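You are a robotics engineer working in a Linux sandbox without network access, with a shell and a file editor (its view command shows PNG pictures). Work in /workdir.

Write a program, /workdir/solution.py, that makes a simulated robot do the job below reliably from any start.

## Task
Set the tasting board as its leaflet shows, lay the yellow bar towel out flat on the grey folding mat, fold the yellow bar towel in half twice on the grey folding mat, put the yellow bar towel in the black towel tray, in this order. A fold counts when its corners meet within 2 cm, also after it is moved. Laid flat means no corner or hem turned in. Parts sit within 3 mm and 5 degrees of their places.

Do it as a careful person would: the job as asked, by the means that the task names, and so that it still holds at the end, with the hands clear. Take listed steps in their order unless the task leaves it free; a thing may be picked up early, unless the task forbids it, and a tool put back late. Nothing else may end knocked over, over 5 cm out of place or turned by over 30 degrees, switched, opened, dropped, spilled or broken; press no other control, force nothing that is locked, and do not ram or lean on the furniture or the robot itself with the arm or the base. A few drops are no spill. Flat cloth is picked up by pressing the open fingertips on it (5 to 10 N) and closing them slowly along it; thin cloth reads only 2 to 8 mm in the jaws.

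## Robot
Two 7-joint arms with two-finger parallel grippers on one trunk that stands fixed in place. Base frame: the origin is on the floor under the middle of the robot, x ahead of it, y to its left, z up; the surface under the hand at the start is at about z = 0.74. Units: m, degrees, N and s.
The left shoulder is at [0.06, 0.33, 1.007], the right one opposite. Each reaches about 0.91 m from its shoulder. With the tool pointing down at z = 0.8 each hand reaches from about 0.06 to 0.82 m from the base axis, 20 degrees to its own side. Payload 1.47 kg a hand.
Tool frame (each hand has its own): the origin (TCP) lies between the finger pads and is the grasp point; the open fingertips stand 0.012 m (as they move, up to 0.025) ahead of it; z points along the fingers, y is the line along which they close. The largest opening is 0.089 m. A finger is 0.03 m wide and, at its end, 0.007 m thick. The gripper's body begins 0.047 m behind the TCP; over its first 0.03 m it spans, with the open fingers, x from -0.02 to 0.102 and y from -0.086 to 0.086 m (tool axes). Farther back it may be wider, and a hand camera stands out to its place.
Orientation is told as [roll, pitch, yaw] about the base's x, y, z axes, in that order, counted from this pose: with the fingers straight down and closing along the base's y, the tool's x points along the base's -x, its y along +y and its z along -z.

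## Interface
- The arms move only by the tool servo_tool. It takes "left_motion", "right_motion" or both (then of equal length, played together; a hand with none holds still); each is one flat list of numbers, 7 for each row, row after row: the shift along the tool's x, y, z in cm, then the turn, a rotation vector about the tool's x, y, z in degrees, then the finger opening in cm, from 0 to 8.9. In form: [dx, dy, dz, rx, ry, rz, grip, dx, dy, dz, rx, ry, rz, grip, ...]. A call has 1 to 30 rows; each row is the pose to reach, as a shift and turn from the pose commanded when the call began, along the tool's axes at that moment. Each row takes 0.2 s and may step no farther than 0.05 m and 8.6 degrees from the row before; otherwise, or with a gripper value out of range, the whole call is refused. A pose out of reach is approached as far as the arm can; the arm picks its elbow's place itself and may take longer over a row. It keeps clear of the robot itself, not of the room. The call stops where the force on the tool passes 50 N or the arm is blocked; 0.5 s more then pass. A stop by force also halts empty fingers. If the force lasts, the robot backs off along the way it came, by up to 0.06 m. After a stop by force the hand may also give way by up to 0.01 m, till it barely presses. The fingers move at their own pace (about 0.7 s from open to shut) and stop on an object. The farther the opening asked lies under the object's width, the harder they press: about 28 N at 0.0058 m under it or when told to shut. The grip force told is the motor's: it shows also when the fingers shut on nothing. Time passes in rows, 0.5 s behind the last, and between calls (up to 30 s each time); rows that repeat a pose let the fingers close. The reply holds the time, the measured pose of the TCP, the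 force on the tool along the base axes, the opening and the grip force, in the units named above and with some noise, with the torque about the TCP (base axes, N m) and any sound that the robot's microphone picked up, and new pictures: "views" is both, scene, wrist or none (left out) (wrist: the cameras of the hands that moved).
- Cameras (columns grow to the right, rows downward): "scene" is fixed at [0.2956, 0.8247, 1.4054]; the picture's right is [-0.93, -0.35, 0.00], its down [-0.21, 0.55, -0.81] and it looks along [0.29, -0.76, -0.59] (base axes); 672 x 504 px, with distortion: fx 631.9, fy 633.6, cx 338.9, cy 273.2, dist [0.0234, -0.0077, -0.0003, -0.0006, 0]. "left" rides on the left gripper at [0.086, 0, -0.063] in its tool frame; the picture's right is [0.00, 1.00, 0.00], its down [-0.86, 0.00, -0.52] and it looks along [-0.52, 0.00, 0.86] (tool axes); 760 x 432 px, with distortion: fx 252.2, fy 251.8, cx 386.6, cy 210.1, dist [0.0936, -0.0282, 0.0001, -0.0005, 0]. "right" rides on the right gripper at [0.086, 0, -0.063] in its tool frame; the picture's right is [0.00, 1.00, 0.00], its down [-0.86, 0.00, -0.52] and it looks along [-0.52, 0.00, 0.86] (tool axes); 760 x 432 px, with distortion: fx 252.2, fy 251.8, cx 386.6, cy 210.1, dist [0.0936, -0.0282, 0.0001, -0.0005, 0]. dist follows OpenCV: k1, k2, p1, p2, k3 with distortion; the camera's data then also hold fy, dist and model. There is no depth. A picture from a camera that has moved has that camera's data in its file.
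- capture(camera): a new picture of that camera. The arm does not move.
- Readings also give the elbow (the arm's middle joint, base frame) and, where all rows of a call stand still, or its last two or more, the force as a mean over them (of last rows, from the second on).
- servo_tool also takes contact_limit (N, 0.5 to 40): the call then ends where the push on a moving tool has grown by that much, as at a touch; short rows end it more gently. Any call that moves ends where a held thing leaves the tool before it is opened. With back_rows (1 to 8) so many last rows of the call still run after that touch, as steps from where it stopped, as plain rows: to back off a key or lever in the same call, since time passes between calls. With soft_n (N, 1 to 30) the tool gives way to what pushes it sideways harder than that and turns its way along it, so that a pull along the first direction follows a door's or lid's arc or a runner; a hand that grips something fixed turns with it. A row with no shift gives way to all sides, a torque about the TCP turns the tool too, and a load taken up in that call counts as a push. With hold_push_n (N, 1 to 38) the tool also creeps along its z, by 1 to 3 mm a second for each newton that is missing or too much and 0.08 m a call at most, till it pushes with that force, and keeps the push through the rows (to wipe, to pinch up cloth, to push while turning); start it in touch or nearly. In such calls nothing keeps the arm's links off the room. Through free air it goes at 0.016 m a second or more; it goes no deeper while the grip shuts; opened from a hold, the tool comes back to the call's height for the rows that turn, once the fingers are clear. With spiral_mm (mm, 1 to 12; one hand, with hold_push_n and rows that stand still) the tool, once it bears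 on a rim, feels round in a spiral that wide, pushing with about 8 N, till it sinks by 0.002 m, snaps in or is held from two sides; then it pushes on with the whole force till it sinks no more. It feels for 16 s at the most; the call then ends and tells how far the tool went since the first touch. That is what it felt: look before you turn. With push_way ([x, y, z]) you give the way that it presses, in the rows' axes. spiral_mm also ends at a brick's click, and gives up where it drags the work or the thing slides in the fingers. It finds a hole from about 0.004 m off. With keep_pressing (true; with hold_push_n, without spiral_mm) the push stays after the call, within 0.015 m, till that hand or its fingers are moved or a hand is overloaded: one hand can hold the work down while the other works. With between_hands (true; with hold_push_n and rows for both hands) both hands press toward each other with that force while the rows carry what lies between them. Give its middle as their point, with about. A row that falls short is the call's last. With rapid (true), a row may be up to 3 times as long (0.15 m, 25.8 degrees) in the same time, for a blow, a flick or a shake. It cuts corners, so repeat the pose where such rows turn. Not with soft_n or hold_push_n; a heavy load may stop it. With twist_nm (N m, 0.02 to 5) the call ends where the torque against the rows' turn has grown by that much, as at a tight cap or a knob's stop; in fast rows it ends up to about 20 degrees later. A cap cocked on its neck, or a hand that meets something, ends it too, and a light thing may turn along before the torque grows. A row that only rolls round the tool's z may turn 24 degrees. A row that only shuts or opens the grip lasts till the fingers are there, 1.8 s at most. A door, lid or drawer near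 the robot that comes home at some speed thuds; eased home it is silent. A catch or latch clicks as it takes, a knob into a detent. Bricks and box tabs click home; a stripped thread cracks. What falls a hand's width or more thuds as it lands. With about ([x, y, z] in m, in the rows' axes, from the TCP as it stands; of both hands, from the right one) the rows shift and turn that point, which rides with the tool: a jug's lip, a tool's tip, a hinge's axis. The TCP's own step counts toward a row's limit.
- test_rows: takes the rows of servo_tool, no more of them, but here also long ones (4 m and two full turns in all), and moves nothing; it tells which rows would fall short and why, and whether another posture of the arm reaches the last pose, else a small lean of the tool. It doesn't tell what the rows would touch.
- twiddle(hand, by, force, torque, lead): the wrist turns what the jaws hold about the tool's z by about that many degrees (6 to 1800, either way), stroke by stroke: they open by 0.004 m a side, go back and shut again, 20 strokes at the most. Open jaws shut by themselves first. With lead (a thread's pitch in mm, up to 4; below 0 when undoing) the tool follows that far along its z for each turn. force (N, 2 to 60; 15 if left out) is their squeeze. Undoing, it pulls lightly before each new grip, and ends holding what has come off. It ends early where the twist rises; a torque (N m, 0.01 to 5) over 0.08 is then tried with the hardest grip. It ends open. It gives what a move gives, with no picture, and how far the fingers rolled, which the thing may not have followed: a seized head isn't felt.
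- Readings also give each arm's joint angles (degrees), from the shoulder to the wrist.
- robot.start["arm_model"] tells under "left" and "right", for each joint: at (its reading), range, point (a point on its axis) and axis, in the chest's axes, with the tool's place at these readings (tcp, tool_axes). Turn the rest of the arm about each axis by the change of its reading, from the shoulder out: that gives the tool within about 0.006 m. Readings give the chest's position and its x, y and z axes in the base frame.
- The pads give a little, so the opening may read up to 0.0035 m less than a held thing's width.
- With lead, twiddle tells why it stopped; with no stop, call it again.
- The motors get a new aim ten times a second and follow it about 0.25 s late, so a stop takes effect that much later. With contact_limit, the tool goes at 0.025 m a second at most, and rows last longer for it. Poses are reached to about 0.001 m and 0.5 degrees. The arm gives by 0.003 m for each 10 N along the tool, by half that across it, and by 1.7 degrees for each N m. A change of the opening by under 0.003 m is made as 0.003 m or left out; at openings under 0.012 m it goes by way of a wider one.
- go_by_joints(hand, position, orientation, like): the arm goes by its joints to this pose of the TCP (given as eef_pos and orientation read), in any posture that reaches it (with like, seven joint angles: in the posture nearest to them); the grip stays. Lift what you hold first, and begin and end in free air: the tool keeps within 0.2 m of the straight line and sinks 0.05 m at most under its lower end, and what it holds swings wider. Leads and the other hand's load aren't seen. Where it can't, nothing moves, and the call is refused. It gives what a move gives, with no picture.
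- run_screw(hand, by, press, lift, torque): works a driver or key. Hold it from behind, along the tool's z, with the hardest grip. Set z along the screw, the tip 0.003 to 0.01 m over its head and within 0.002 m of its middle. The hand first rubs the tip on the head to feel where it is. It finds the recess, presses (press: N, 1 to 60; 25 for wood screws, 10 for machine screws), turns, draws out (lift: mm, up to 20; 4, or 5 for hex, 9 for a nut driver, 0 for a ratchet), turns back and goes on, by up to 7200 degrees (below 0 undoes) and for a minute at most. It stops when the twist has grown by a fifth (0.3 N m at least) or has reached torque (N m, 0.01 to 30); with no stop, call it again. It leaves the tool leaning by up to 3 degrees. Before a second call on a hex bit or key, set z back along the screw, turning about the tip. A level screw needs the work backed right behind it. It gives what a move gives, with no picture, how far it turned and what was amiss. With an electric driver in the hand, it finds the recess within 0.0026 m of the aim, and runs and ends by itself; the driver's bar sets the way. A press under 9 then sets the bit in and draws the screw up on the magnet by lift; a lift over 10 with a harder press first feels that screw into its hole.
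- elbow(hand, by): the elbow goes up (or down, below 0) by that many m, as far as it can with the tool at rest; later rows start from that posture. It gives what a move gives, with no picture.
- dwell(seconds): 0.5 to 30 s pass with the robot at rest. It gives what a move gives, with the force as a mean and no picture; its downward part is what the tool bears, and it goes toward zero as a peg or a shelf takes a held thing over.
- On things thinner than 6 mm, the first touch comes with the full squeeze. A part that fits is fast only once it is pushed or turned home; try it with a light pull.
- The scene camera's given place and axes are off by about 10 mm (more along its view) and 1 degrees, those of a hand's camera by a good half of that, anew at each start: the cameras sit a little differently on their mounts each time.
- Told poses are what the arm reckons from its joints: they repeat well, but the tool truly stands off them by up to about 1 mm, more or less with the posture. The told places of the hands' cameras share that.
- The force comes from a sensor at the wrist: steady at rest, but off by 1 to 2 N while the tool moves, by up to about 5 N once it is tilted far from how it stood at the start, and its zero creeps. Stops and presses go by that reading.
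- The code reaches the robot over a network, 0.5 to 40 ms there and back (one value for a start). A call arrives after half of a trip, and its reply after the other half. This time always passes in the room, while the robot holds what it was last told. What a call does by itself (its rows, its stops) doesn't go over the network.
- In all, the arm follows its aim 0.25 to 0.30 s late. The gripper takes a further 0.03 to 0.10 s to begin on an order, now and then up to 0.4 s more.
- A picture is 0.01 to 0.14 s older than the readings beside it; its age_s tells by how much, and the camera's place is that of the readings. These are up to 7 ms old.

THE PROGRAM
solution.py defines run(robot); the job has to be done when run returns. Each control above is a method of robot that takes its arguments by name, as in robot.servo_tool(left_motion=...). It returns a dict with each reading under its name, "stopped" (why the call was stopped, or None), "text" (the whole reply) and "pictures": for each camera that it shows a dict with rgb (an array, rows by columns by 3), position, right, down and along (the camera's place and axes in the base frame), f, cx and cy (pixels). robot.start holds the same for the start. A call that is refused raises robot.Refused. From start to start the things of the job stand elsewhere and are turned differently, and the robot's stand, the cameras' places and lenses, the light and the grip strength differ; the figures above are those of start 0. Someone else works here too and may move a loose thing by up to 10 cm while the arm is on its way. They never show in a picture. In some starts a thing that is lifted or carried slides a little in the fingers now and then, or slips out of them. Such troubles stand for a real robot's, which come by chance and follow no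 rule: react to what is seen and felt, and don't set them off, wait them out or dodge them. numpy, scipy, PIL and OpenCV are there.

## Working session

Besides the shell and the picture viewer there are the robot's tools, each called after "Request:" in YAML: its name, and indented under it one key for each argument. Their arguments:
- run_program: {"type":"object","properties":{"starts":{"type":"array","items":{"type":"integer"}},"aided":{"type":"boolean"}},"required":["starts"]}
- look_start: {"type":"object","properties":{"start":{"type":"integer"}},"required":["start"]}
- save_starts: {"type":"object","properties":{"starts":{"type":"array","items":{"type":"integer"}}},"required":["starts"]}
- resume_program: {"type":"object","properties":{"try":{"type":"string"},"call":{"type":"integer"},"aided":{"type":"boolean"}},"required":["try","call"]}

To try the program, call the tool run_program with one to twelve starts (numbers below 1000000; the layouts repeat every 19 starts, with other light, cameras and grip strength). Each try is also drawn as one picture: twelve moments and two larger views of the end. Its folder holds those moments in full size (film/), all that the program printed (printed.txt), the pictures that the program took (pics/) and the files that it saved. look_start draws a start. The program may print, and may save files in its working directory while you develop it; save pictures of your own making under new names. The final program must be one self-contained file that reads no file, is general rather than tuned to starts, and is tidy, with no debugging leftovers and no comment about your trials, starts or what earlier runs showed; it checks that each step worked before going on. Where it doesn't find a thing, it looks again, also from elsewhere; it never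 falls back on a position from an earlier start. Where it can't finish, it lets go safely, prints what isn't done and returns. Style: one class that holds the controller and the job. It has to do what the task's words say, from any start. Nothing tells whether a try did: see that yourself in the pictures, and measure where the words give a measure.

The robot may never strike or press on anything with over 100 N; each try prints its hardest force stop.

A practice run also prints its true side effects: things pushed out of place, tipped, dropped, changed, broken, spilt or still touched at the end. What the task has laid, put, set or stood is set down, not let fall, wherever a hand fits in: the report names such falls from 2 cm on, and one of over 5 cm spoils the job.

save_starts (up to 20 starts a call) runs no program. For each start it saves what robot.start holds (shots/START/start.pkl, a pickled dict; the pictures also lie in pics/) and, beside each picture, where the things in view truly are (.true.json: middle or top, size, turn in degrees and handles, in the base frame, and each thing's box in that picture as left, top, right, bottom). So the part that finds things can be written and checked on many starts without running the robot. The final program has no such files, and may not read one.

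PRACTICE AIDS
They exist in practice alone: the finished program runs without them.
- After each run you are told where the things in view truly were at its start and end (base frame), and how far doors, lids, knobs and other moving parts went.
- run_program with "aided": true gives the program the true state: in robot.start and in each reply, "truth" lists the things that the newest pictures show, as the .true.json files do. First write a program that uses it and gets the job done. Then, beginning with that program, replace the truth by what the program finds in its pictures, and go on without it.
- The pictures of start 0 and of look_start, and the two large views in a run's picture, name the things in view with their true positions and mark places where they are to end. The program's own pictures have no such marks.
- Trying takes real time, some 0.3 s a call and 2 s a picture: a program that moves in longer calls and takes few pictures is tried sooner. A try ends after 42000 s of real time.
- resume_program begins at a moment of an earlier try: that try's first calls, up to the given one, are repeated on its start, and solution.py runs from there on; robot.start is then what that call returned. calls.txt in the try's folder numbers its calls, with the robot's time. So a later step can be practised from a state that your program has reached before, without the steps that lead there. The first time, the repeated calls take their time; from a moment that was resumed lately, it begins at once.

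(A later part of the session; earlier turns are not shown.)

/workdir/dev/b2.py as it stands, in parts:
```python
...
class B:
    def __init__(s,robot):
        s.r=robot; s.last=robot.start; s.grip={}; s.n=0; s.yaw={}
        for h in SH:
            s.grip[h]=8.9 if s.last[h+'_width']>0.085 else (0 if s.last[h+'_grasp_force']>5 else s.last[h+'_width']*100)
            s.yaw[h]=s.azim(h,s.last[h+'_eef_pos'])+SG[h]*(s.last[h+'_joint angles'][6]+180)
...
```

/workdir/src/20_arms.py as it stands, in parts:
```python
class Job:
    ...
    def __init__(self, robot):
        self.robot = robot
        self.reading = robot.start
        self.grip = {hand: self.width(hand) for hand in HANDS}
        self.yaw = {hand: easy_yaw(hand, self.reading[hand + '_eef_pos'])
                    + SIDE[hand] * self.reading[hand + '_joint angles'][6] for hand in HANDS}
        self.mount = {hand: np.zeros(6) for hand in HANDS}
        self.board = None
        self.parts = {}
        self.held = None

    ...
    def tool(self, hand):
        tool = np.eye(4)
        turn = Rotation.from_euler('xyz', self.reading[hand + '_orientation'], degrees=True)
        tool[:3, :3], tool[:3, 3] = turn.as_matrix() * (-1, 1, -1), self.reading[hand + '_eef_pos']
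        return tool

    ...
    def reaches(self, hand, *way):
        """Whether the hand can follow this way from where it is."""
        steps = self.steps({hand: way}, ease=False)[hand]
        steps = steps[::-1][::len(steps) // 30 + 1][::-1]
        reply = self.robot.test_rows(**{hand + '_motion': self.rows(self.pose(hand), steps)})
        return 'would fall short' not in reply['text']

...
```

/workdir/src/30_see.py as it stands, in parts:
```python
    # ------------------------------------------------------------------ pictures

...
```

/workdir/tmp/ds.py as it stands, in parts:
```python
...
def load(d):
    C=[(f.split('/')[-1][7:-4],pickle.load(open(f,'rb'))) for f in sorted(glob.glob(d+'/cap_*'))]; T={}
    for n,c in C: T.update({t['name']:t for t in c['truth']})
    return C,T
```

Request:
run_program:
  starts: [221,213,217]

```text
start 221: the program crashed; ended at 153 s after 60 calls; force stops 0; side effects: none; picture: runs/018_start221/film.png
truly, at the start (base frame, m): tasting board middle [0.417, 0.297, 0.752], turned -92.0 degrees; orange tasting cup middle [0.38, 0.105, 0.766], turned 64.0 degrees; orange name sign middle [0.212, 0.338, 0.78], turned 77.0 degrees; green tasting cup middle [0.287, 0.378, 0.766], turned 44.0 degrees; green name sign middle [0.229, 0.111, 0.78], turned 90.0 degrees; purple tasting cup middle [0.227, 0.197, 0.766], turned 23.0 degrees; purple name sign middle [0.309, 0.3, 0.78], turned -16.0 degrees; cocoa shaker middle [0.291, 0.116, 0.769], turned -162.0 degrees; yellow bar towel middle [0.608, -0.062, 0.744], its own corners [[0.593, 0.13, 0.741], [0.637, -0.019, 0.743], [0.611, -0.149, 0.744], [0.579, 0.064, 0.742]], 44% lying open; grey folding mat top [0.37, -0.15, 0.74], turned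 90.0 degrees; black towel tray inside top [0.62, 0.305, 0.744], turned 90.0 degrees; black towel tray middle [0.62, 0.305, 0.752], turned -90.0 degrees; valve rod middle [0.55, 0.75, 0.781], turned -90.0 degrees
truly, at the end (base frame, m): tasting board middle [0.417, 0.297, 0.752], turned -92.0 degrees; orange tasting cup middle [0.38, 0.105, 0.766], turned 64.0 degrees; orange name sign middle [0.365, 0.372, 0.759], turned -98.0 degrees; green tasting cup middle [0.286, 0.378, 0.766], turned 44.0 degrees; green name sign middle [0.229, 0.111, 0.78], turned 90.0 degrees; purple tasting cup middle [0.227, 0.197, 0.766], turned 23.0 degrees; purple name sign middle [0.309, 0.3, 0.78], turned -16.0 degrees; cocoa shaker middle [0.291, 0.116, 0.769], turned -162.0 degrees; yellow bar towel middle [0.608, -0.062, 0.744], its own corners [[0.593, 0.13, 0.741], [0.637, -0.019, 0.743], [0.611, -0.149, 0.744], [0.579, 0.064, 0.742]], 44% lying open; grey folding mat top [0.37, -0.15, 0.74], turned 90.0 degrees; black towel tray inside top [0.62, 0.305, 0.744], turned 90.0 degrees; black towel tray middle [0.62, 0.305, 0.752], turned -90.0 degrees; orange t-shirt middle [0.36, -0.555, 0.749], its own corners (two of the hem, then the upper outer ends) [[0.388, -0.54, 0.748], [0.466, -0.461, 0.755], [0.44, -0.78, 0.741], [0.461, -0.488, 0.748]], the middle of its top edge [0.484, -0.525, 0.742], 46% lying open
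Traceback (most recent call last):
  File "solution.py", line 3, in run
    def run(robot): dbg.launch(robot)
                    ~~~~~~~~~~^^^^^^^
  File "/workdir/dev/dbg.py", line 27, in launch
    else: g['run'](Rec(robot))
          ~~~~~~~~^^^^^^^^^^^^
  File "main.py", line 644, in run
    Job(robot).run()
    ~~~~~~~~~~~~~~^^
  File "main.py", line 640, in run
    self.set_board()
    ~~~~~~~~~~~~~~^^
  File "main.py", line 632, in set_board
    self.set_part(name)
    ~~~~~~~~~~~~~^^^^^^
  File "main.py", line 614, in set_part
    self.survey([name])
    ~~~~~~~~~~~^^^^^^^^
  File "main.py", line 503, in survey
    raise RuntimeError(f'cannot find the {missing[0] if missing else "tasting board"}')
RuntimeError: cannot find the orange sign

start 213: the program ran to its end; ended at 338 s after 207 calls; force stops 0; side effects: none; picture: runs/018_start213/film.png
truly, at the start (base frame, m): tasting board middle [0.545, 0.254, 0.752], turned -91.0 degrees; orange tasting cup middle [0.428, 0.137, 0.766], turned 104.0 degrees; orange name sign middle [0.337, 0.277, 0.78], turned -70.0 degrees; green tasting cup middle [0.415, 0.376, 0.766], turned -69.0 degrees; green name sign middle [0.43, 0.064, 0.78], turned -18.0 degrees; purple tasting cup middle [0.448, 0.215, 0.766], turned 86.0 degrees; purple name sign middle [0.389, 0.293, 0.78], turned 67.0 degrees; cocoa shaker middle [0.351, 0.099, 0.769], turned -8.0 degrees; yellow bar towel middle [0.739, -0.107, 0.744], its own corners [[0.697, 0.081, 0.741], [0.761, -0.061, 0.743], [0.754, -0.193, 0.744], [0.694, 0.014, 0.742]], 44% lying open; grey folding mat top [0.47, -0.2, 0.74], turned 90.0 degrees; black towel tray inside top [0.72, 0.255, 0.744], turned 90.0 degrees; black towel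 tray middle [0.72, 0.255, 0.752], turned -90.0 degrees
truly, at the end (base frame, m): tasting board middle [0.545, 0.254, 0.752], turned -91.0 degrees; orange tasting cup middle [0.527, 0.342, 0.778], turned -94.0 degrees; orange name sign middle [0.582, 0.343, 0.789], turned 90.0 degrees; green tasting cup middle [0.527, 0.277, 0.778], turned -168.0 degrees; green name sign middle [0.582, 0.276, 0.789], turned -91.0 degrees; purple tasting cup middle [0.526, 0.211, 0.778], turned 12.0 degrees; purple name sign middle [0.581, 0.21, 0.789], turned -91.0 degrees; cocoa shaker middle [0.571, 0.148, 0.781], turned -54.0 degrees; yellow bar towel middle [0.739, -0.107, 0.744], its own corners [[0.697, 0.081, 0.741], [0.761, -0.061, 0.743], [0.754, -0.193, 0.744], [0.694, 0.014, 0.742]], 44% lying open; grey folding mat top [0.47, -0.2, 0.74], turned 90.0 degrees; black towel tray inside top [0.72, 0.255, 0.744], turned 90.0 degrees; orange t-shirt middle [0.46, -0.605, 0.749], its own corners (two of the hem, then the upper outer ends) [[0.488, -0.589, 0.748], [0.566, -0.511, 0.755], [0.54, -0.829, 0.741], [0.561, -0.538, 0.748]], the middle of its top edge [0.584, -0.574, 0.742], 46% lying open

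start 217: the program crashed; ended at 375 s after 221 calls; force stops 0; side effects: none; picture: runs/018_start217/film.png
truly, at the start (base frame, m): tasting board middle [0.465, 0.11, 0.752], turned 91.0 degrees; orange tasting cup middle [0.345, 0.154, 0.766], turned 91.0 degrees; orange name sign middle [0.254, 0.303, 0.78], turned 66.0 degrees; green tasting cup middle [0.35, 0.36, 0.766], turned 62.0 degrees; green name sign middle [0.287, 0.183, 0.78], turned -108.0 degrees; purple tasting cup middle [0.352, 0.242, 0.766], turned 69.0 degrees; purple name sign middle [0.3, 0.071, 0.78], turned -131.0 degrees; cocoa shaker middle [0.363, 0.087, 0.769], turned 92.0 degrees; yellow bar towel middle [0.706, -0.099, 0.744], its own corners [[0.659, 0.087, 0.741], [0.73, -0.049, 0.743], [0.726, -0.18, 0.743], [0.657, 0.02, 0.742]], 44% lying open; grey folding mat top [0.42, -0.2, 0.74], turned 90.0 degrees; black towel tray inside top [0.67, 0.255, 0.744], turned 90.0 degrees; black towel tray middle [0.67, 0.255, 0.752], turned -90.0 degrees
truly, at the end (base frame, m): tasting board middle [0.465, 0.11, 0.752], turned 91.0 degrees; orange tasting cup middle [0.486, 0.022, 0.778], turned 54.0 degrees; orange name sign middle [0.431, 0.03, 0.792], turned -89.0 degrees; green tasting cup middle [0.484, 0.089, 0.778], turned -34.0 degrees; green name sign middle [0.429, 0.089, 0.79], turned -89.0 degrees; purple tasting cup middle [0.483, 0.154, 0.778], turned -3.0 degrees; purple name sign middle [0.428, 0.152, 0.789], turned 92.0 degrees; cocoa shaker middle [0.435, 0.214, 0.781], turned 41.0 degrees; yellow bar towel middle [0.706, -0.099, 0.744], its own corners [[0.659, 0.087, 0.741], [0.73, -0.049, 0.743], [0.726, -0.18, 0.743], [0.657, 0.02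, 0.742]], 44% lying open; grey folding mat top [0.42, -0.2, 0.74], turned 90.0 degrees; black towel tray inside top [0.67, 0.255, 0.744], turned 90.0 degrees; black towel tray middle [0.67, 0.255, 0.752], turned -90.0 degrees; orange t-shirt middle [0.41, -0.605, 0.749], its own corners (two of the hem, then the upper outer ends) [[0.438, -0.589, 0.748], [0.516, -0.511, 0.755], [0.49, -0.829, 0.741], [0.511, -0.538, 0.748]], the middle of its top edge [0.534, -0.574, 0.742], 46% lying open
Traceback (most recent call last):
  File "solution.py", line 3, in run
    def run(robot): dbg.launch(robot)
                    ~~~~~~~~~~^^^^^^^
  File "/workdir/dev/dbg.py", line 27, in launch
    else: g['run'](Rec(robot))
          ~~~~~~~~^^^^^^^^^^^^
  File "main.py", line 644, in run
    Job(robot).run()
    ~~~~~~~~~~~~~~^^
  File "main.py", line 640, in run
    self.set_board()
    ~~~~~~~~~~~~~~^^
  File "main.py", line 633, in set_board
    self.survey(PARTS)
    ~~~~~~~~~~~^^^^^^^
  File "main.py", line 503, in survey
    raise RuntimeError(f'cannot find the {missing[0] if missing else "tasting board"}')
RuntimeError: cannot find the orange sign
```

```bash
cd /workdir; for d in runs/018_start2*; do echo == $d; grep -v -E "look|File|~~|^    |Traceback" $d/log.txt | cut -c1-330 | head -24; done
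```

```text
== runs/018_start213
  t55 held orange sign 0.876 [ 0.329 -0.139  0.116]
  t59 gap orange sign -1.918 [0.2, -0.3, 0.3]
  t64 set orange sign 0.723 [-0.657  1.412]
  t85 held green sign 0.883 [-0.778  0.319  0.157]
  t89 gap green sign -2.353 [0.0, -0.1, 0.1]
  t94 set green sign 0.879 [ 0.402 -1.709]
  t115 held purple sign 0.734 [-0.884  0.322 -0.308]
  t118 gap purple sign 7.307 [-0.2, -0.6, -0.1]
  t119 held purple sign 0.715 [-0.701 -0.229 -0.186]
  t123 gap purple sign -1.509 [-0.1, -0.1, 0.2]
  t128 set purple sign 0.763 [ 0.312 -0.804]
  t146 held orange cup 0.489 [ 1.752 -0.421 -1.08 ]
  t149 gap orange cup 2.507 [-0.3, 0.0, 0.3]
  t154 set orange cup 0.728 [ 0.413 -1.122]
  t172 held green cup 0.738 [-0.745 -0.288 -0.017]
  t175 gap green cup 1.322 [-0.1, -0.2, -0.1]
  t181 set green cup 0.682 [0.044 1.456]
  t197 held purple cup 0.814 [-0.658 -0.036  0.419]
  t201 gap purple cup 0.98 [-0.2, -0.1, 0.1]
  t206 set purple cup 0.719 [0.122 0.441]
  t252 held shaker 0.945 [-0.557  0.333  0.19 ]
  t257 gap shaker 0.3 [-0.1, 0.1, 0.4]
  t262 set shaker 0.727 [-0.125  0.121]
  t297 held purple sign 0.816 [-0.868  0.174 -0.118]
== runs/018_start217
  t59 held orange sign 0.942 [-0.008  0.376  0.129]
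  t62 gap orange sign 6.57 [0.0, 0.2, 0.2]
  t63 held orange sign 0.982 [ 0.1   -0.369  0.212]
  t67 gap orange sign -2.041 [-0.1, -0.1, 0.3]
  t72 set orange sign 0.772 [-0.087 -1.393]
  t86 held green sign 0.762 [0.463 0.427 0.047]
  t90 gap green sign -1.845 [-0.2, -0.1, 0.8]
  t95 set green sign 0.603 [-0.225  4.991]
#65 test left hand would fall short: row 13, 14, 15, 16, 17 (row 13: the arm would meet the robot's body; short by 0.005 m and 77.0 degrees; another posture of the arm reaches the last pose)
  t131 held purple sign 0.705 [ 0.497  0.318 -0.016]
  t135 gap purple sign -2.081 [-0.4, 0.1, 0.1]
  t140 set purple sign 0.681 [ 0.265 -2.163]
  t155 held orange cup 0.808 [ 0.388  0.105 -0.237]
  t158 gap orange cup 1.547 [-0.1, 0.0, 0.0]
  t164 set orange cup 0.683 [-0.031  0.203]
  t181 held green cup 0.73 [ 0.211  0.11  -0.084]
  t184 gap green cup 1.387 [-0.2, 0.0, 0.0]
  t190 set green cup 0.705 [0.253 1.128]
  t206 held purple cup 0.777 [ 0.142  0.395 -0.33 ]
  t209 gap purple cup 1.428 [-0.3, 0.0, 0.3]
  t215 set purple cup 0.769 [0.477 0.471]
  t230 held shaker 0.898 [-0.307  0.648 -0.182]
  t234 gap shaker 0.985 [-0.5, 0.0, 0.4]
  t240 set shaker 0.683 [ 0.2  -0.38]
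== runs/018_start221
#17 test left hand would fall short: row 25, 26 (row 25: the arm would meet the robot's body; short by 0.016 m and 0.0 degrees; another posture of the arm reaches the last pose)
RuntimeError: cannot find the orange sign
```

View /workdir/runs/018_start221/film.png

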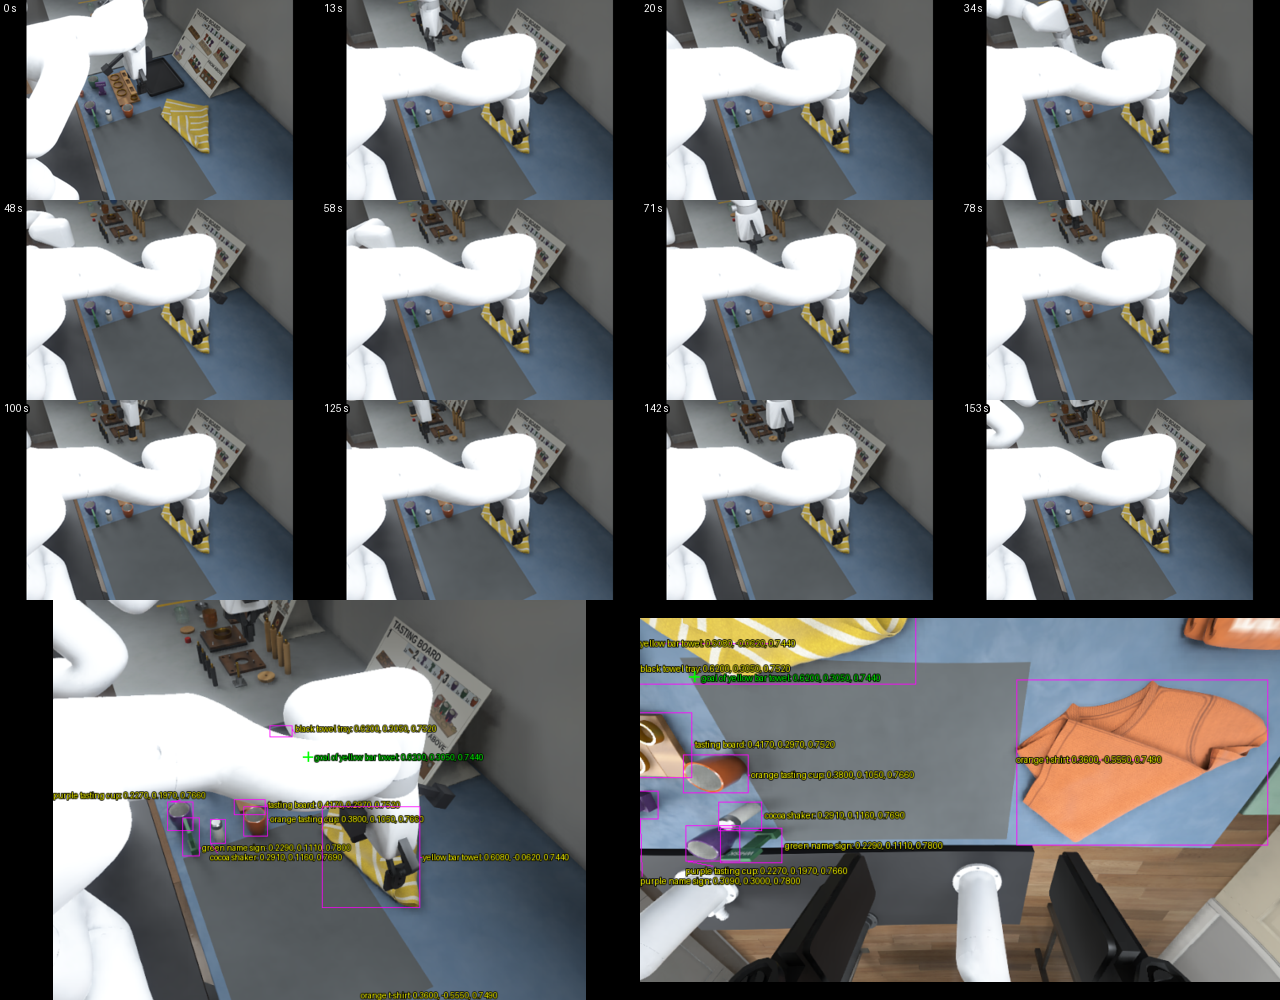

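```bash
cd /workdir; cat > tmp/calls.py <<'EOF'
import sys,glob,pickle,numpy as np
# calls.py dir from to [hands]
d,a,b=sys.argv[1],int(sys.argv[2]),int(sys.argv[3]); hs=sys.argv[4] if len(sys.argv)>4 else 'l'
for f in sorted(glob.glob(d+'/rec/*'))[a:b+1]:
    n,kw,o=pickle.load(open(f,'rb')); i=f.split('/')[-1][:4]
    if n in('capture','test_rows'): print(i,n[:4],kw.get('camera','')); continue
    s=''
    for h in('left','right'):
        if h[0] in hs: s+=' %s %s y%.0f w%.4f g%.0f F%s'%(h[0],o[h+'_eef_pos'],o[h+'_orientation'][2],o[h+'_width'],o[h+'_grasp_force'],o[h+'_force'])
    print(i,'t%.1f'%o['time_s'],s.replace(', ',' '),''.join(k[0] for k in kw if 'motion' not in k),(o.get('stopped') or '')[:90],[l[:80] for l in o['text'].split('\n') if 'sound' in l or 'heard' in l] or '')
EOF
cat > tmp/pics.py <<'EOF'
import sys,glob,pickle,cv2,numpy as np
# pics.py out cols scale crop|- dir:idx,idx ...
out,cols,sc,crop=sys.argv[1],int(sys.argv[2]),float(sys.argv[3]),sys.argv[4]; ims=[]
for a in sys.argv[5:]:
    d,ix=a.split(':')
    for i in ix.split(','):
        n,kw,o=pickle.load(open(glob.glob('/workdir/runs/%s/rec/%04d*'%(d,int(i)))[0],'rb')); im=o['pictures'][kw['camera']]['rgb'][:,:,::-1]
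        if crop!='-': c=list(map(int,crop.split(','))); im=im[c[1]:c[3],c[0]:c[2]]
        im=cv2.resize(im,None,fx=sc,fy=sc,interpolation=cv2.INTER_CUBIC if sc>1 else cv2.INTER_AREA); cv2.putText(im,d.split('t')[-1]+' #'+i,(4,16),0,.5,(0,0,255),1); ims.append(im)
H=max(i.shape[0] for i in ims);W=max(i.shape[1] for i in ims); o=np.zeros(((len(ims)+cols-1)//cols*H,cols*W,3),np.uint8)
for k,i in enumerate(ims): o[k//cols*H:k//cols*H+i.shape[0],k%cols*W:k%cols*W+i.shape[1]]=i
cv2.imwrite(out,o)
EOF
python tmp/calls.py runs/018_start221 18 32; echo; python tmp/calls.py runs/018_start217 18 62
```

```text
0018 test 
0019 t45.3  l [0.2103 0.3378 0.88] y77 w0.0888 g0 F[0.0 0.7 0.2]   
0020 capt left
0021 t46.8  l [0.2115 0.3385 0.8754] y77 w0.0296 g0 F[0.4 0.4 -0.1]   
0022 t48.1  l [0.2113 0.338 0.8564] y76 w0.0296 g0 F[0.5 0.2 0.1]   
0023 capt left
0024 t48.9  l [0.211 0.338 0.8562] y77 w0.0296 g0 F[0.6 0.3 0.0]   
0025 t51.0  l [0.2123 0.338 0.8225] y77 w0.0296 g0 F[0.3 0.5 0.1] c  
0026 t58.2  l [0.2122 0.338 0.8224] y76 w0.0081 g6 F[0.3 0.5 0.1]   
0027 t64.6  l [0.4533 0.3846 0.9076] y-92 w0.0000 g22 F[0.3 0.6 0.1]  stopped in row 30 (left hand): the held thing left the tool; the commanded pose is now the 
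0028 capt left
0029 t71.0  l [0.3799 0.1902 1.0601] y90 w0.0000 g22 F[0.5 0.3 -0.1]   
0030 capt left
0031 t75.1  l [0.4503 0.1205 1.0597] y180 w0.0000 g23 F[0.3 0.6 0.2]   
0032 capt left

0018 capt left
0019 t45.9  l [0.2543 0.3029 0.8753] y-114 w0.0297 g0 F[-0.1 -0.3 0.3]   
0020 t46.9  l [0.2537 0.3021 0.856] y-114 w0.0297 g0 F[0.0 0.0 0.1]   
0021 capt left
0022 t47.7  l [0.2543 0.3037 0.8559] y-114 w0.0297 g0 F[0.0 -0.3 0.3]   
0023 t49.7  l [0.2536 0.3028 0.8217] y-114 w0.0297 g0 F[-0.1 -0.2 0.3] c  
0024 t52.7  l [0.2545 0.3031 0.8218] y-114 w0.0080 g21 F[-0.1 -0.2 0.0]   
0025 t59.0  l [0.4292 0.0191 0.8516] y91 w0.0080 g21 F[0.1 -0.3 -0.1]   
0026 capt left
0027 t60.1  l [0.4319 0.0207 0.8454] y91 w0.0080 g21 F[0.1 -0.2 -0.1]   
0028 t60.9  l [0.4308 0.0207 0.8433] y91 w0.0080 g21 F[0.0 -0.2 -0.2]   
0029 t62.2  l [0.4311 0.0203 0.8395] y91 w0.0080 g22 F[0.0 0.2 0.2] c stopped in row 4 (left hand): the force on the tool changed by as much as was asked; the c 
0030 t63.1  l [0.4305 0.0203 0.8536] y92 w0.0080 g21 F[-0.1 -0.2 -0.4]   
0031 capt left
0032 t64.2  l [0.4311 0.0214 0.8451] y92 w0.0080 g21 F[-0.3 -0.4 0.1]   
0033 t65.0  l [0.4309 0.0199 0.8427] y92 w0.0080 g21 F[0.0 -0.2 -0.1]   
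0034 t67.2  l [0.4313 0.0212 0.8311] y91 w0.0080 g22 F[-0.1 -0.1 0.3] c stopped in row 7 (left hand): the force on the tool changed by as much as was asked; the c 
0035 t68.8  l [0.4313 0.0211 0.8311] y91 w0.0273 g0 F[0.0 -0.2 0.1]   
0036 t70.6  l [0.4312 0.0212 0.8855] y91 w0.0273 g0 F[-0.1 -0.2 0.1]   
0037 t72.3  l [0.4312 0.0213 0.8852] y91 w0.0889 g0 F[-0.2 -0.1 0.1]   
0038 capt left
0039 test 
0040 t75.3  l [0.2864 0.1821 0.8799] y71 w0.0889 g0 F[0.0 0.0 0.1]   
0041 capt left
0042 t76.7  l [0.2861 0.1822 0.8749] y72 w0.0297 g0 F[-0.1 -0.2 0.1]   
0043 t77.7  l [0.2857 0.1825 0.8557] y72 w0.0297 g0 F[0.0 0.0 0.3]   
0044 capt left
0045 t78.6  l [0.2857 0.1825 0.8558] y71 w0.0297 g0 F[0.1 0.0 0.1]   
0046 t80.6  l [0.2867 0.1819 0.8218] y71 w0.0297 g0 F[-0.2 0.1 -0.2] c  
0047 t83.0  l [0.2861 0.1825 0.8218] y72 w0.0080 g22 F[0.0 0.0 0.1]   
0048 t86.2  l [0.4292 0.0858 0.853] y92 w0.0080 g22 F[-0.2 0.1 -0.2]   
0049 capt left
0050 t87.3  l [0.4292 0.0874 0.845] y92 w0.0080 g21 F[-0.1 0.0 0.0]   
0051 t88.0  l [0.4292 0.0874 0.8426] y92 w0.0080 g21 F[-0.1 -0.2 0.0]   
0052 t90.2  l [0.4296 0.0867 0.831] y92 w0.0080 g22 F[-0.2 -0.1 0.8] c stopped in row 7 (left hand): the force on the tool changed by as much as was asked; the c 
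0053 t91.8  l [0.4296 0.0867 0.831] y92 w0.0273 g0 F[-0.1 -0.1 0.1]   
0054 t93.5  l [0.43 0.0869 0.8851] y92 w0.0273 g0 F[-0.1 0.0 0.2]   
0055 t95.3  l [0.4298 0.0871 0.8851] y92 w0.0889 g0 F[-0.2 -0.1 0.1]   
0056 capt left
0057 t98.0  l [0.3793 0.1899 1.0598] y90 w0.0889 g0 F[0.0 -0.1 0.1]   
0058 capt left
0059 t101.8  l [0.4503 0.1197 1.0599] y180 w0.0889 g0 F[0.0 0.0 0.0]   
0060 capt left
0061 t104.7  l [0.4495 0.3798 1.0607] y180 w0.0889 g0 F[0.1 -0.1 0.0]   
0062 capt left
```

```bash
cd /workdir; grep look runs/018_start217/log.txt | cut -d' ' -f1 | tr '\n' ' '; python tmp/pics.py tmp/a.png 3 1.2 170,20,600,340 018_start217:26,38,49,56,58,62
```

```text
#3 #5 #7 #9 #11 #13 #15 #18 #21 #26 #31 #38 #41 #44 #49 #56 #58 #60 #62 #64 #68 #71 #76 #83 #86 #89 #94 #101 #104 #107 #112 #119 #122 #125 #130 #137 #140 #143 #148 #155 #157 #159 #161 #163 #165 #167 #169 #171 #174 #177 #182 #189 #191 #193 #195 #197 #199 #201 #203 #205 #207 #209 #211 #213 #215 #217 #219 #221 
```

View /workdir/tmp/a.png

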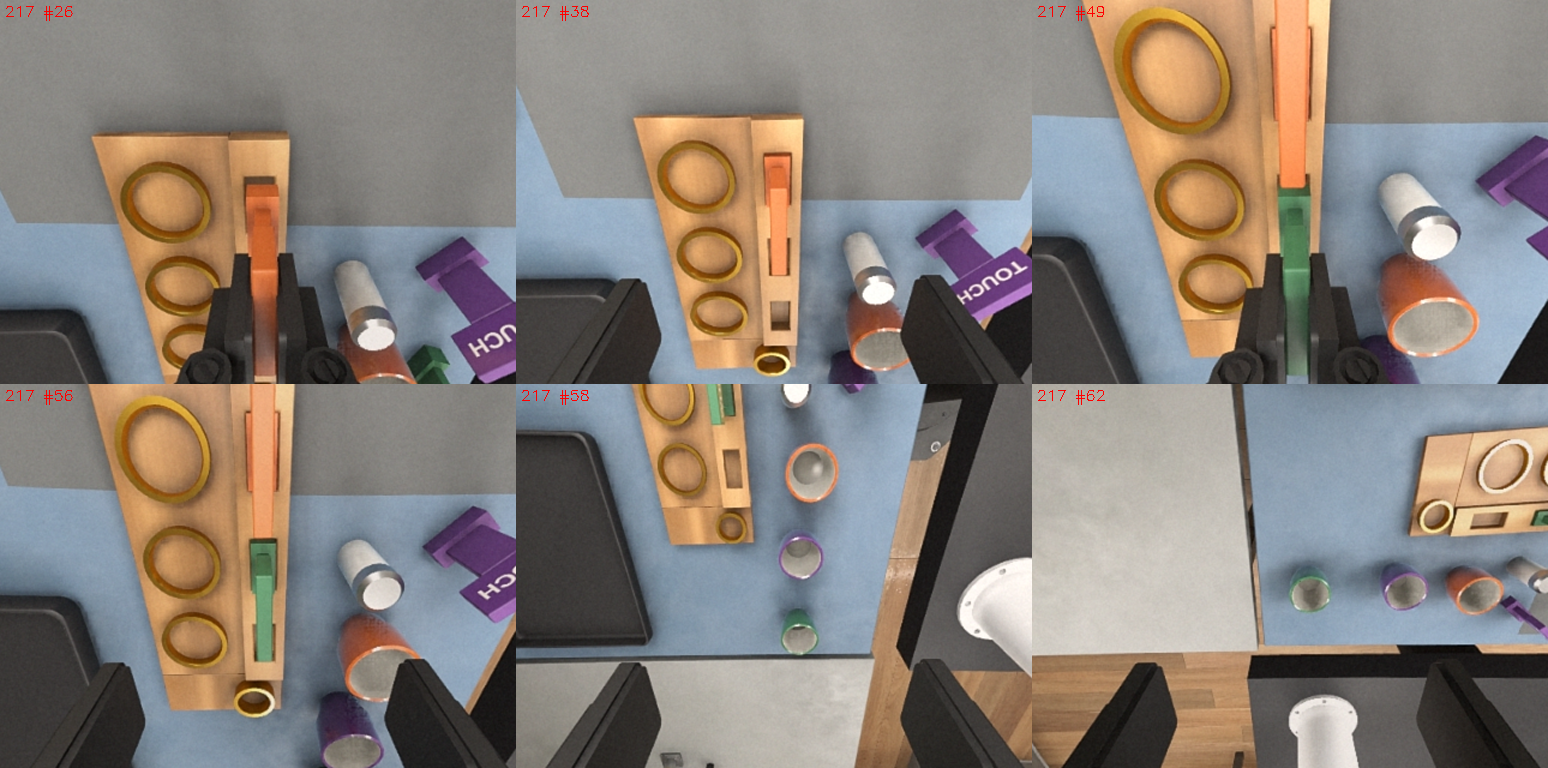

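```bash
cd /workdir; python tmp/pics.py tmp/a.png 3 1.2 170,0,600,300 018_start217:76,83,94,101,112,119,130,137,159; python tmp/calls.py runs/018_start217 90 101
```

```text
0090 t147.1  l [0.3446 0.1541 0.8283] y128 w0.0655 g0 F[-0.2 0.0 0.0]   
0091 t148.8  l [0.3442 0.1529 0.7998] y128 w0.0655 g0 F[-0.3 0.1 0.2] c  
0092 t151.4  l [0.3437 0.153 0.7999] y128 w0.0514 g27 F[-0.3 -0.1 0.2]   
0093 t154.7  l [0.4855 0.0214 0.8306] y92 w0.0514 g26 F[-0.1 -0.1 -0.5]   
0094 capt left
0095 t155.8  l [0.4868 0.0228 0.8228] y92 w0.0514 g27 F[-0.1 -0.1 -0.5]   
0096 t156.6  l [0.4858 0.0222 0.8203] y92 w0.0514 g27 F[-0.1 -0.2 -0.4]   
0097 t158.4  l [0.4864 0.0221 0.8122] y92 w0.0514 g27 F[-0.1 0.0 0.0] c stopped in row 7 (left hand): the force on the tool changed by as much as was asked; the c 
0098 t160.0  l [0.4864 0.0221 0.8122] y92 w0.0626 g0 F[-0.2 -0.1 0.2]   
0099 t161.9  l [0.4863 0.0228 0.8851] y91 w0.0626 g0 F[-0.1 -0.2 -0.1]   
0100 t163.5  l [0.4864 0.0229 0.8851] y91 w0.0889 g0 F[-0.2 -0.1 0.0]   
0101 capt left
```

View /workdir/tmp/a.png

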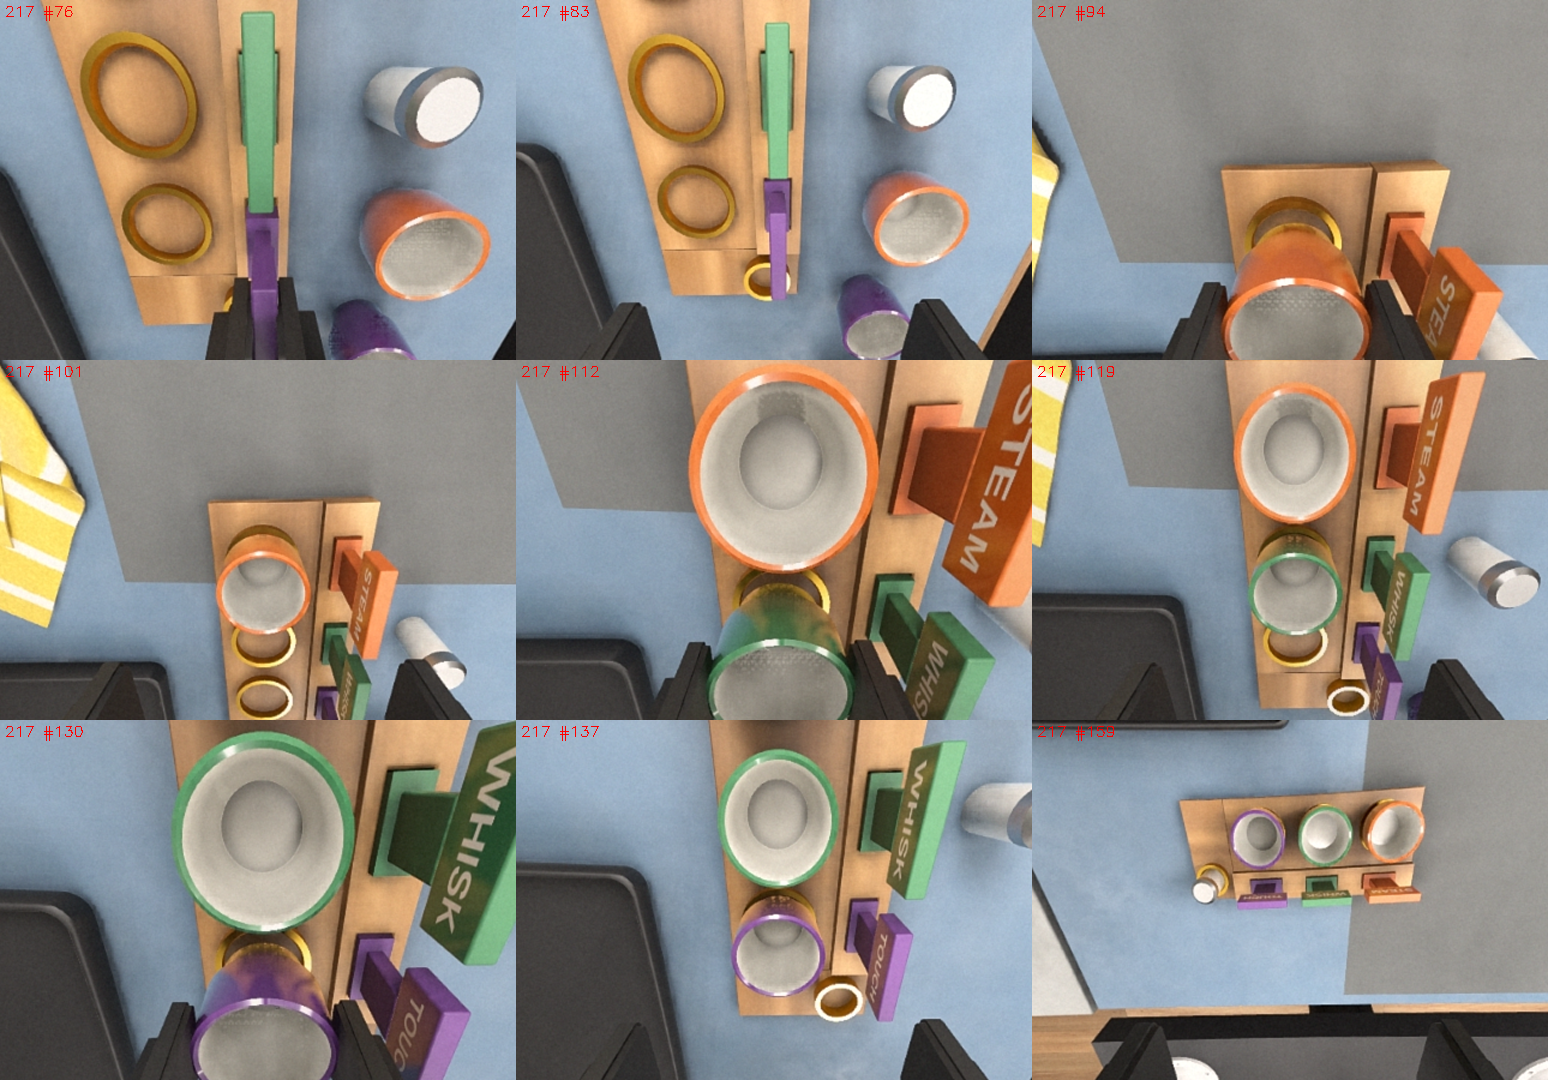

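```bash
cd /workdir; grep -v -E "look|File|~~|^    |Traceback" runs/018_start217/log.txt | tail -n +25; python tmp/calls.py runs/018_start217 172 190 | cut -c1-120; cat > tmp/t8.py <<'EOF'
import sys,glob,pickle,numpy as np
from scipy.spatial.transform import Rotation as R
np.set_printoptions(precision=1,suppress=True,linewidth=200)
def T(o):
    M=np.eye(4); M[:3,:3]=R.from_euler('xyz',o['left_orientation'],degrees=True).as_matrix()*(-1,1,-1); M[:3,3]=o['left_eef_pos']; return M
out=[]
for f in sorted(glob.glob(sys.argv[1]+'/rec/*'))[:75]:
    n,kw,o=pickle.load(open(f,'rb'))
    if n=='start': C=T(o)
    if n!='servo_tool' or 'left_motion' not in kw: continue
    r=np.array(kw['left_motion'][-7:]); S=np.eye(4); S[:3,3]=r[:3]/100; S[:3,:3]=R.from_rotvec(r[3:6],degrees=True).as_matrix(); C0=C; C=C@S
    if o['stopped']: C=T(o); out.append('stop'); continue
    out.append('%s%s'%(np.round((C-C0)[:3,3]*1000).astype(int),(T(o)-C)[:3,3]*1000))
print(*out,sep=' ; ')
EOF
python tmp/t8.py runs/018_start217
```

```text
  t291 held orange sign 0.561 [ 0.885 -0.507  0.015]
  t295 gap orange sign -0.113 [-0.5, 0.0, 0.3]
  t300 set orange sign 0.747 [-0.572  0.537]
RuntimeError: cannot find the orange sign

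0172 test 
0173 t282.2  l [0.4294 0.018 0.8813] y91 w0.0889 g0 F[-0.3 -0.1 0.1]   
0174 capt left
0175 t283.7  l [0.4311 0.0288 0.875] y91 w0.0297 g0 F[-0.5 -0.1 0.1]   
0176 t284.7  l [0.4309 0.028 0.8558] y91 w0.0297 g0 F[-0.2 -0.2 0.1]   
0177 capt left
0178 t285.5  l [0.4307 0.0256 0.8559] y91 w0.0297 g0 F[-0.2 0.0 0.0]   
0179 t287.5  l [0.43 0.0248 0.821] y91 w0.0297 g0 F[-0.4 -0.1 0.2] c  
0180 t290.4  l [0.4311 0.0248 0.8226] y91 w0.0080 g22 F[-0.4 0.1 0.1]   
0181 t291.4  l [0.4311 0.0207 0.8541] y91 w0.0080 g21 F[-0.3 -0.1 -0.1]   
0182 capt left
0183 t292.5  l [0.4299 0.0203 0.8449] y92 w0.0080 g22 F[-0.3 -0.1 0.0]   
0184 t293.2  l [0.4305 0.0218 0.8439] y91 w0.0080 g22 F[-0.3 -0.1 -0.2]   
0185 t295.4  l [0.4307 0.0213 0.8335] y91 w0.0080 g21 F[-0.5 0.0 0.3] c stopped in row 8 (left hand): the force on the t
0186 t297.0  l [0.4308 0.0213 0.8335] y91 w0.0273 g0 F[-0.3 0.0 0.1]   
0187 t298.8  l [0.4302 0.0211 0.8851] y91 w0.0273 g0 F[-0.4 0.0 -0.1]   
0188 t300.5  l [0.4298 0.0211 0.885] y91 w0.0889 g0 F[-0.4 -0.3 0.0]   
0189 capt left
0190 t303.4  l [0.3804 0.1904 1.06] y90 w0.0889 g0 F[-0.5 -0.2 -0.2]   
[-37 -10 -30][ 0.5 -0.2  0. ] ; [ 70 -69   0][ 0.  -0.4  0.2] ; [  0 260  -1][-0.1 -0.3 -0.3] ; [-69  20   1][ 0.4 -0.1 -0.3] ; [  85 -320 -141][ 0.5 -0.2 -0.2] ; [-30  30   1][ 0.7  0.  -0.4] ; [30 30  0][ 0.4 -0.4 -0.2] ; [-211  163  -40][-0.  -0.1 -0.5] ; [ 0  0 -5][ 0.4  0.1 -0.2] ; [  0   0 -19][ 0.3 -0.4 -0.2] ; [0 1 0][ 0.6  0.3 -0.3] ; [  0  -1 -34][ 0.4 -0.1 -0.5] ; [0 0 0][ 0.9  0.  -0.6] ; [ 176 -284   30][ 0.1 -0.1 -0.7] ; [ 2  1 -7][ 0.9  0.  -0.2] ; [-1  0 -2][0.5 0.1 0.2] ; stop ; [ 0  0 13][-0.7 -0.3  0.7] ; [ 0  0 -8][-0.5  0.4  0.6] ; [ 0 -1 -2][-0.5 -0.5  0.2] ; stop ; [0 0 0][ 0.  -0.1  0. ] ; [ 0  0 54][-0.1  0.   0.5] ; [0 0 0][-0.1  0.1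  0.2] ; [-145  161   -6][-0.3 -0.1  0.9] ; [ 0  0 -5][-0.2 -0.3  0.8] ; [  0   0 -19][-0.5 -0.1  0.5] ; [0 0 0][-0.9  0.1  0.6] ; [  0   0 -34][-0.4 -0.3  0.5] ; [-1  0  0][-0.3 -0.1  0.4] ; [143 -96  32][ 0.1 -0.6 -0. ] ; [ 0  1 -8][-0.3 -0.3  0.1] ; [ 0  0 -2][-0.6  0.1 -0.1] ; stop ; [0 0 0][ 0. -0.  0.] ; [ 0  0 54][0.4 0.1 0.1] ; [0 0 0][0.2 0.3 0.1] ; [-49 103 175][-1.1  0.2 -0.3] ; [ 70 -70   0][-0.4  0.3 -0.2] ; [ -1 260   0][-0.5  0.1  0.5] ; [-70  20   0][-0.8 -0.  -0. ] ; [ -80 -330 -179][-0.3  0.6 -0.7] ; [ 0  0 -5][ 0.1 -0.2 -0.2] ; [  0   1 -19][-0.4 -0.1 -0.9] ; [0 0 0][-0.1  0.4 -0.5] ; [  0  -1 -34][ 0.2  0.3 -1.1] ; [0 0 1][ 0.3 -0.1 -0.1]
```

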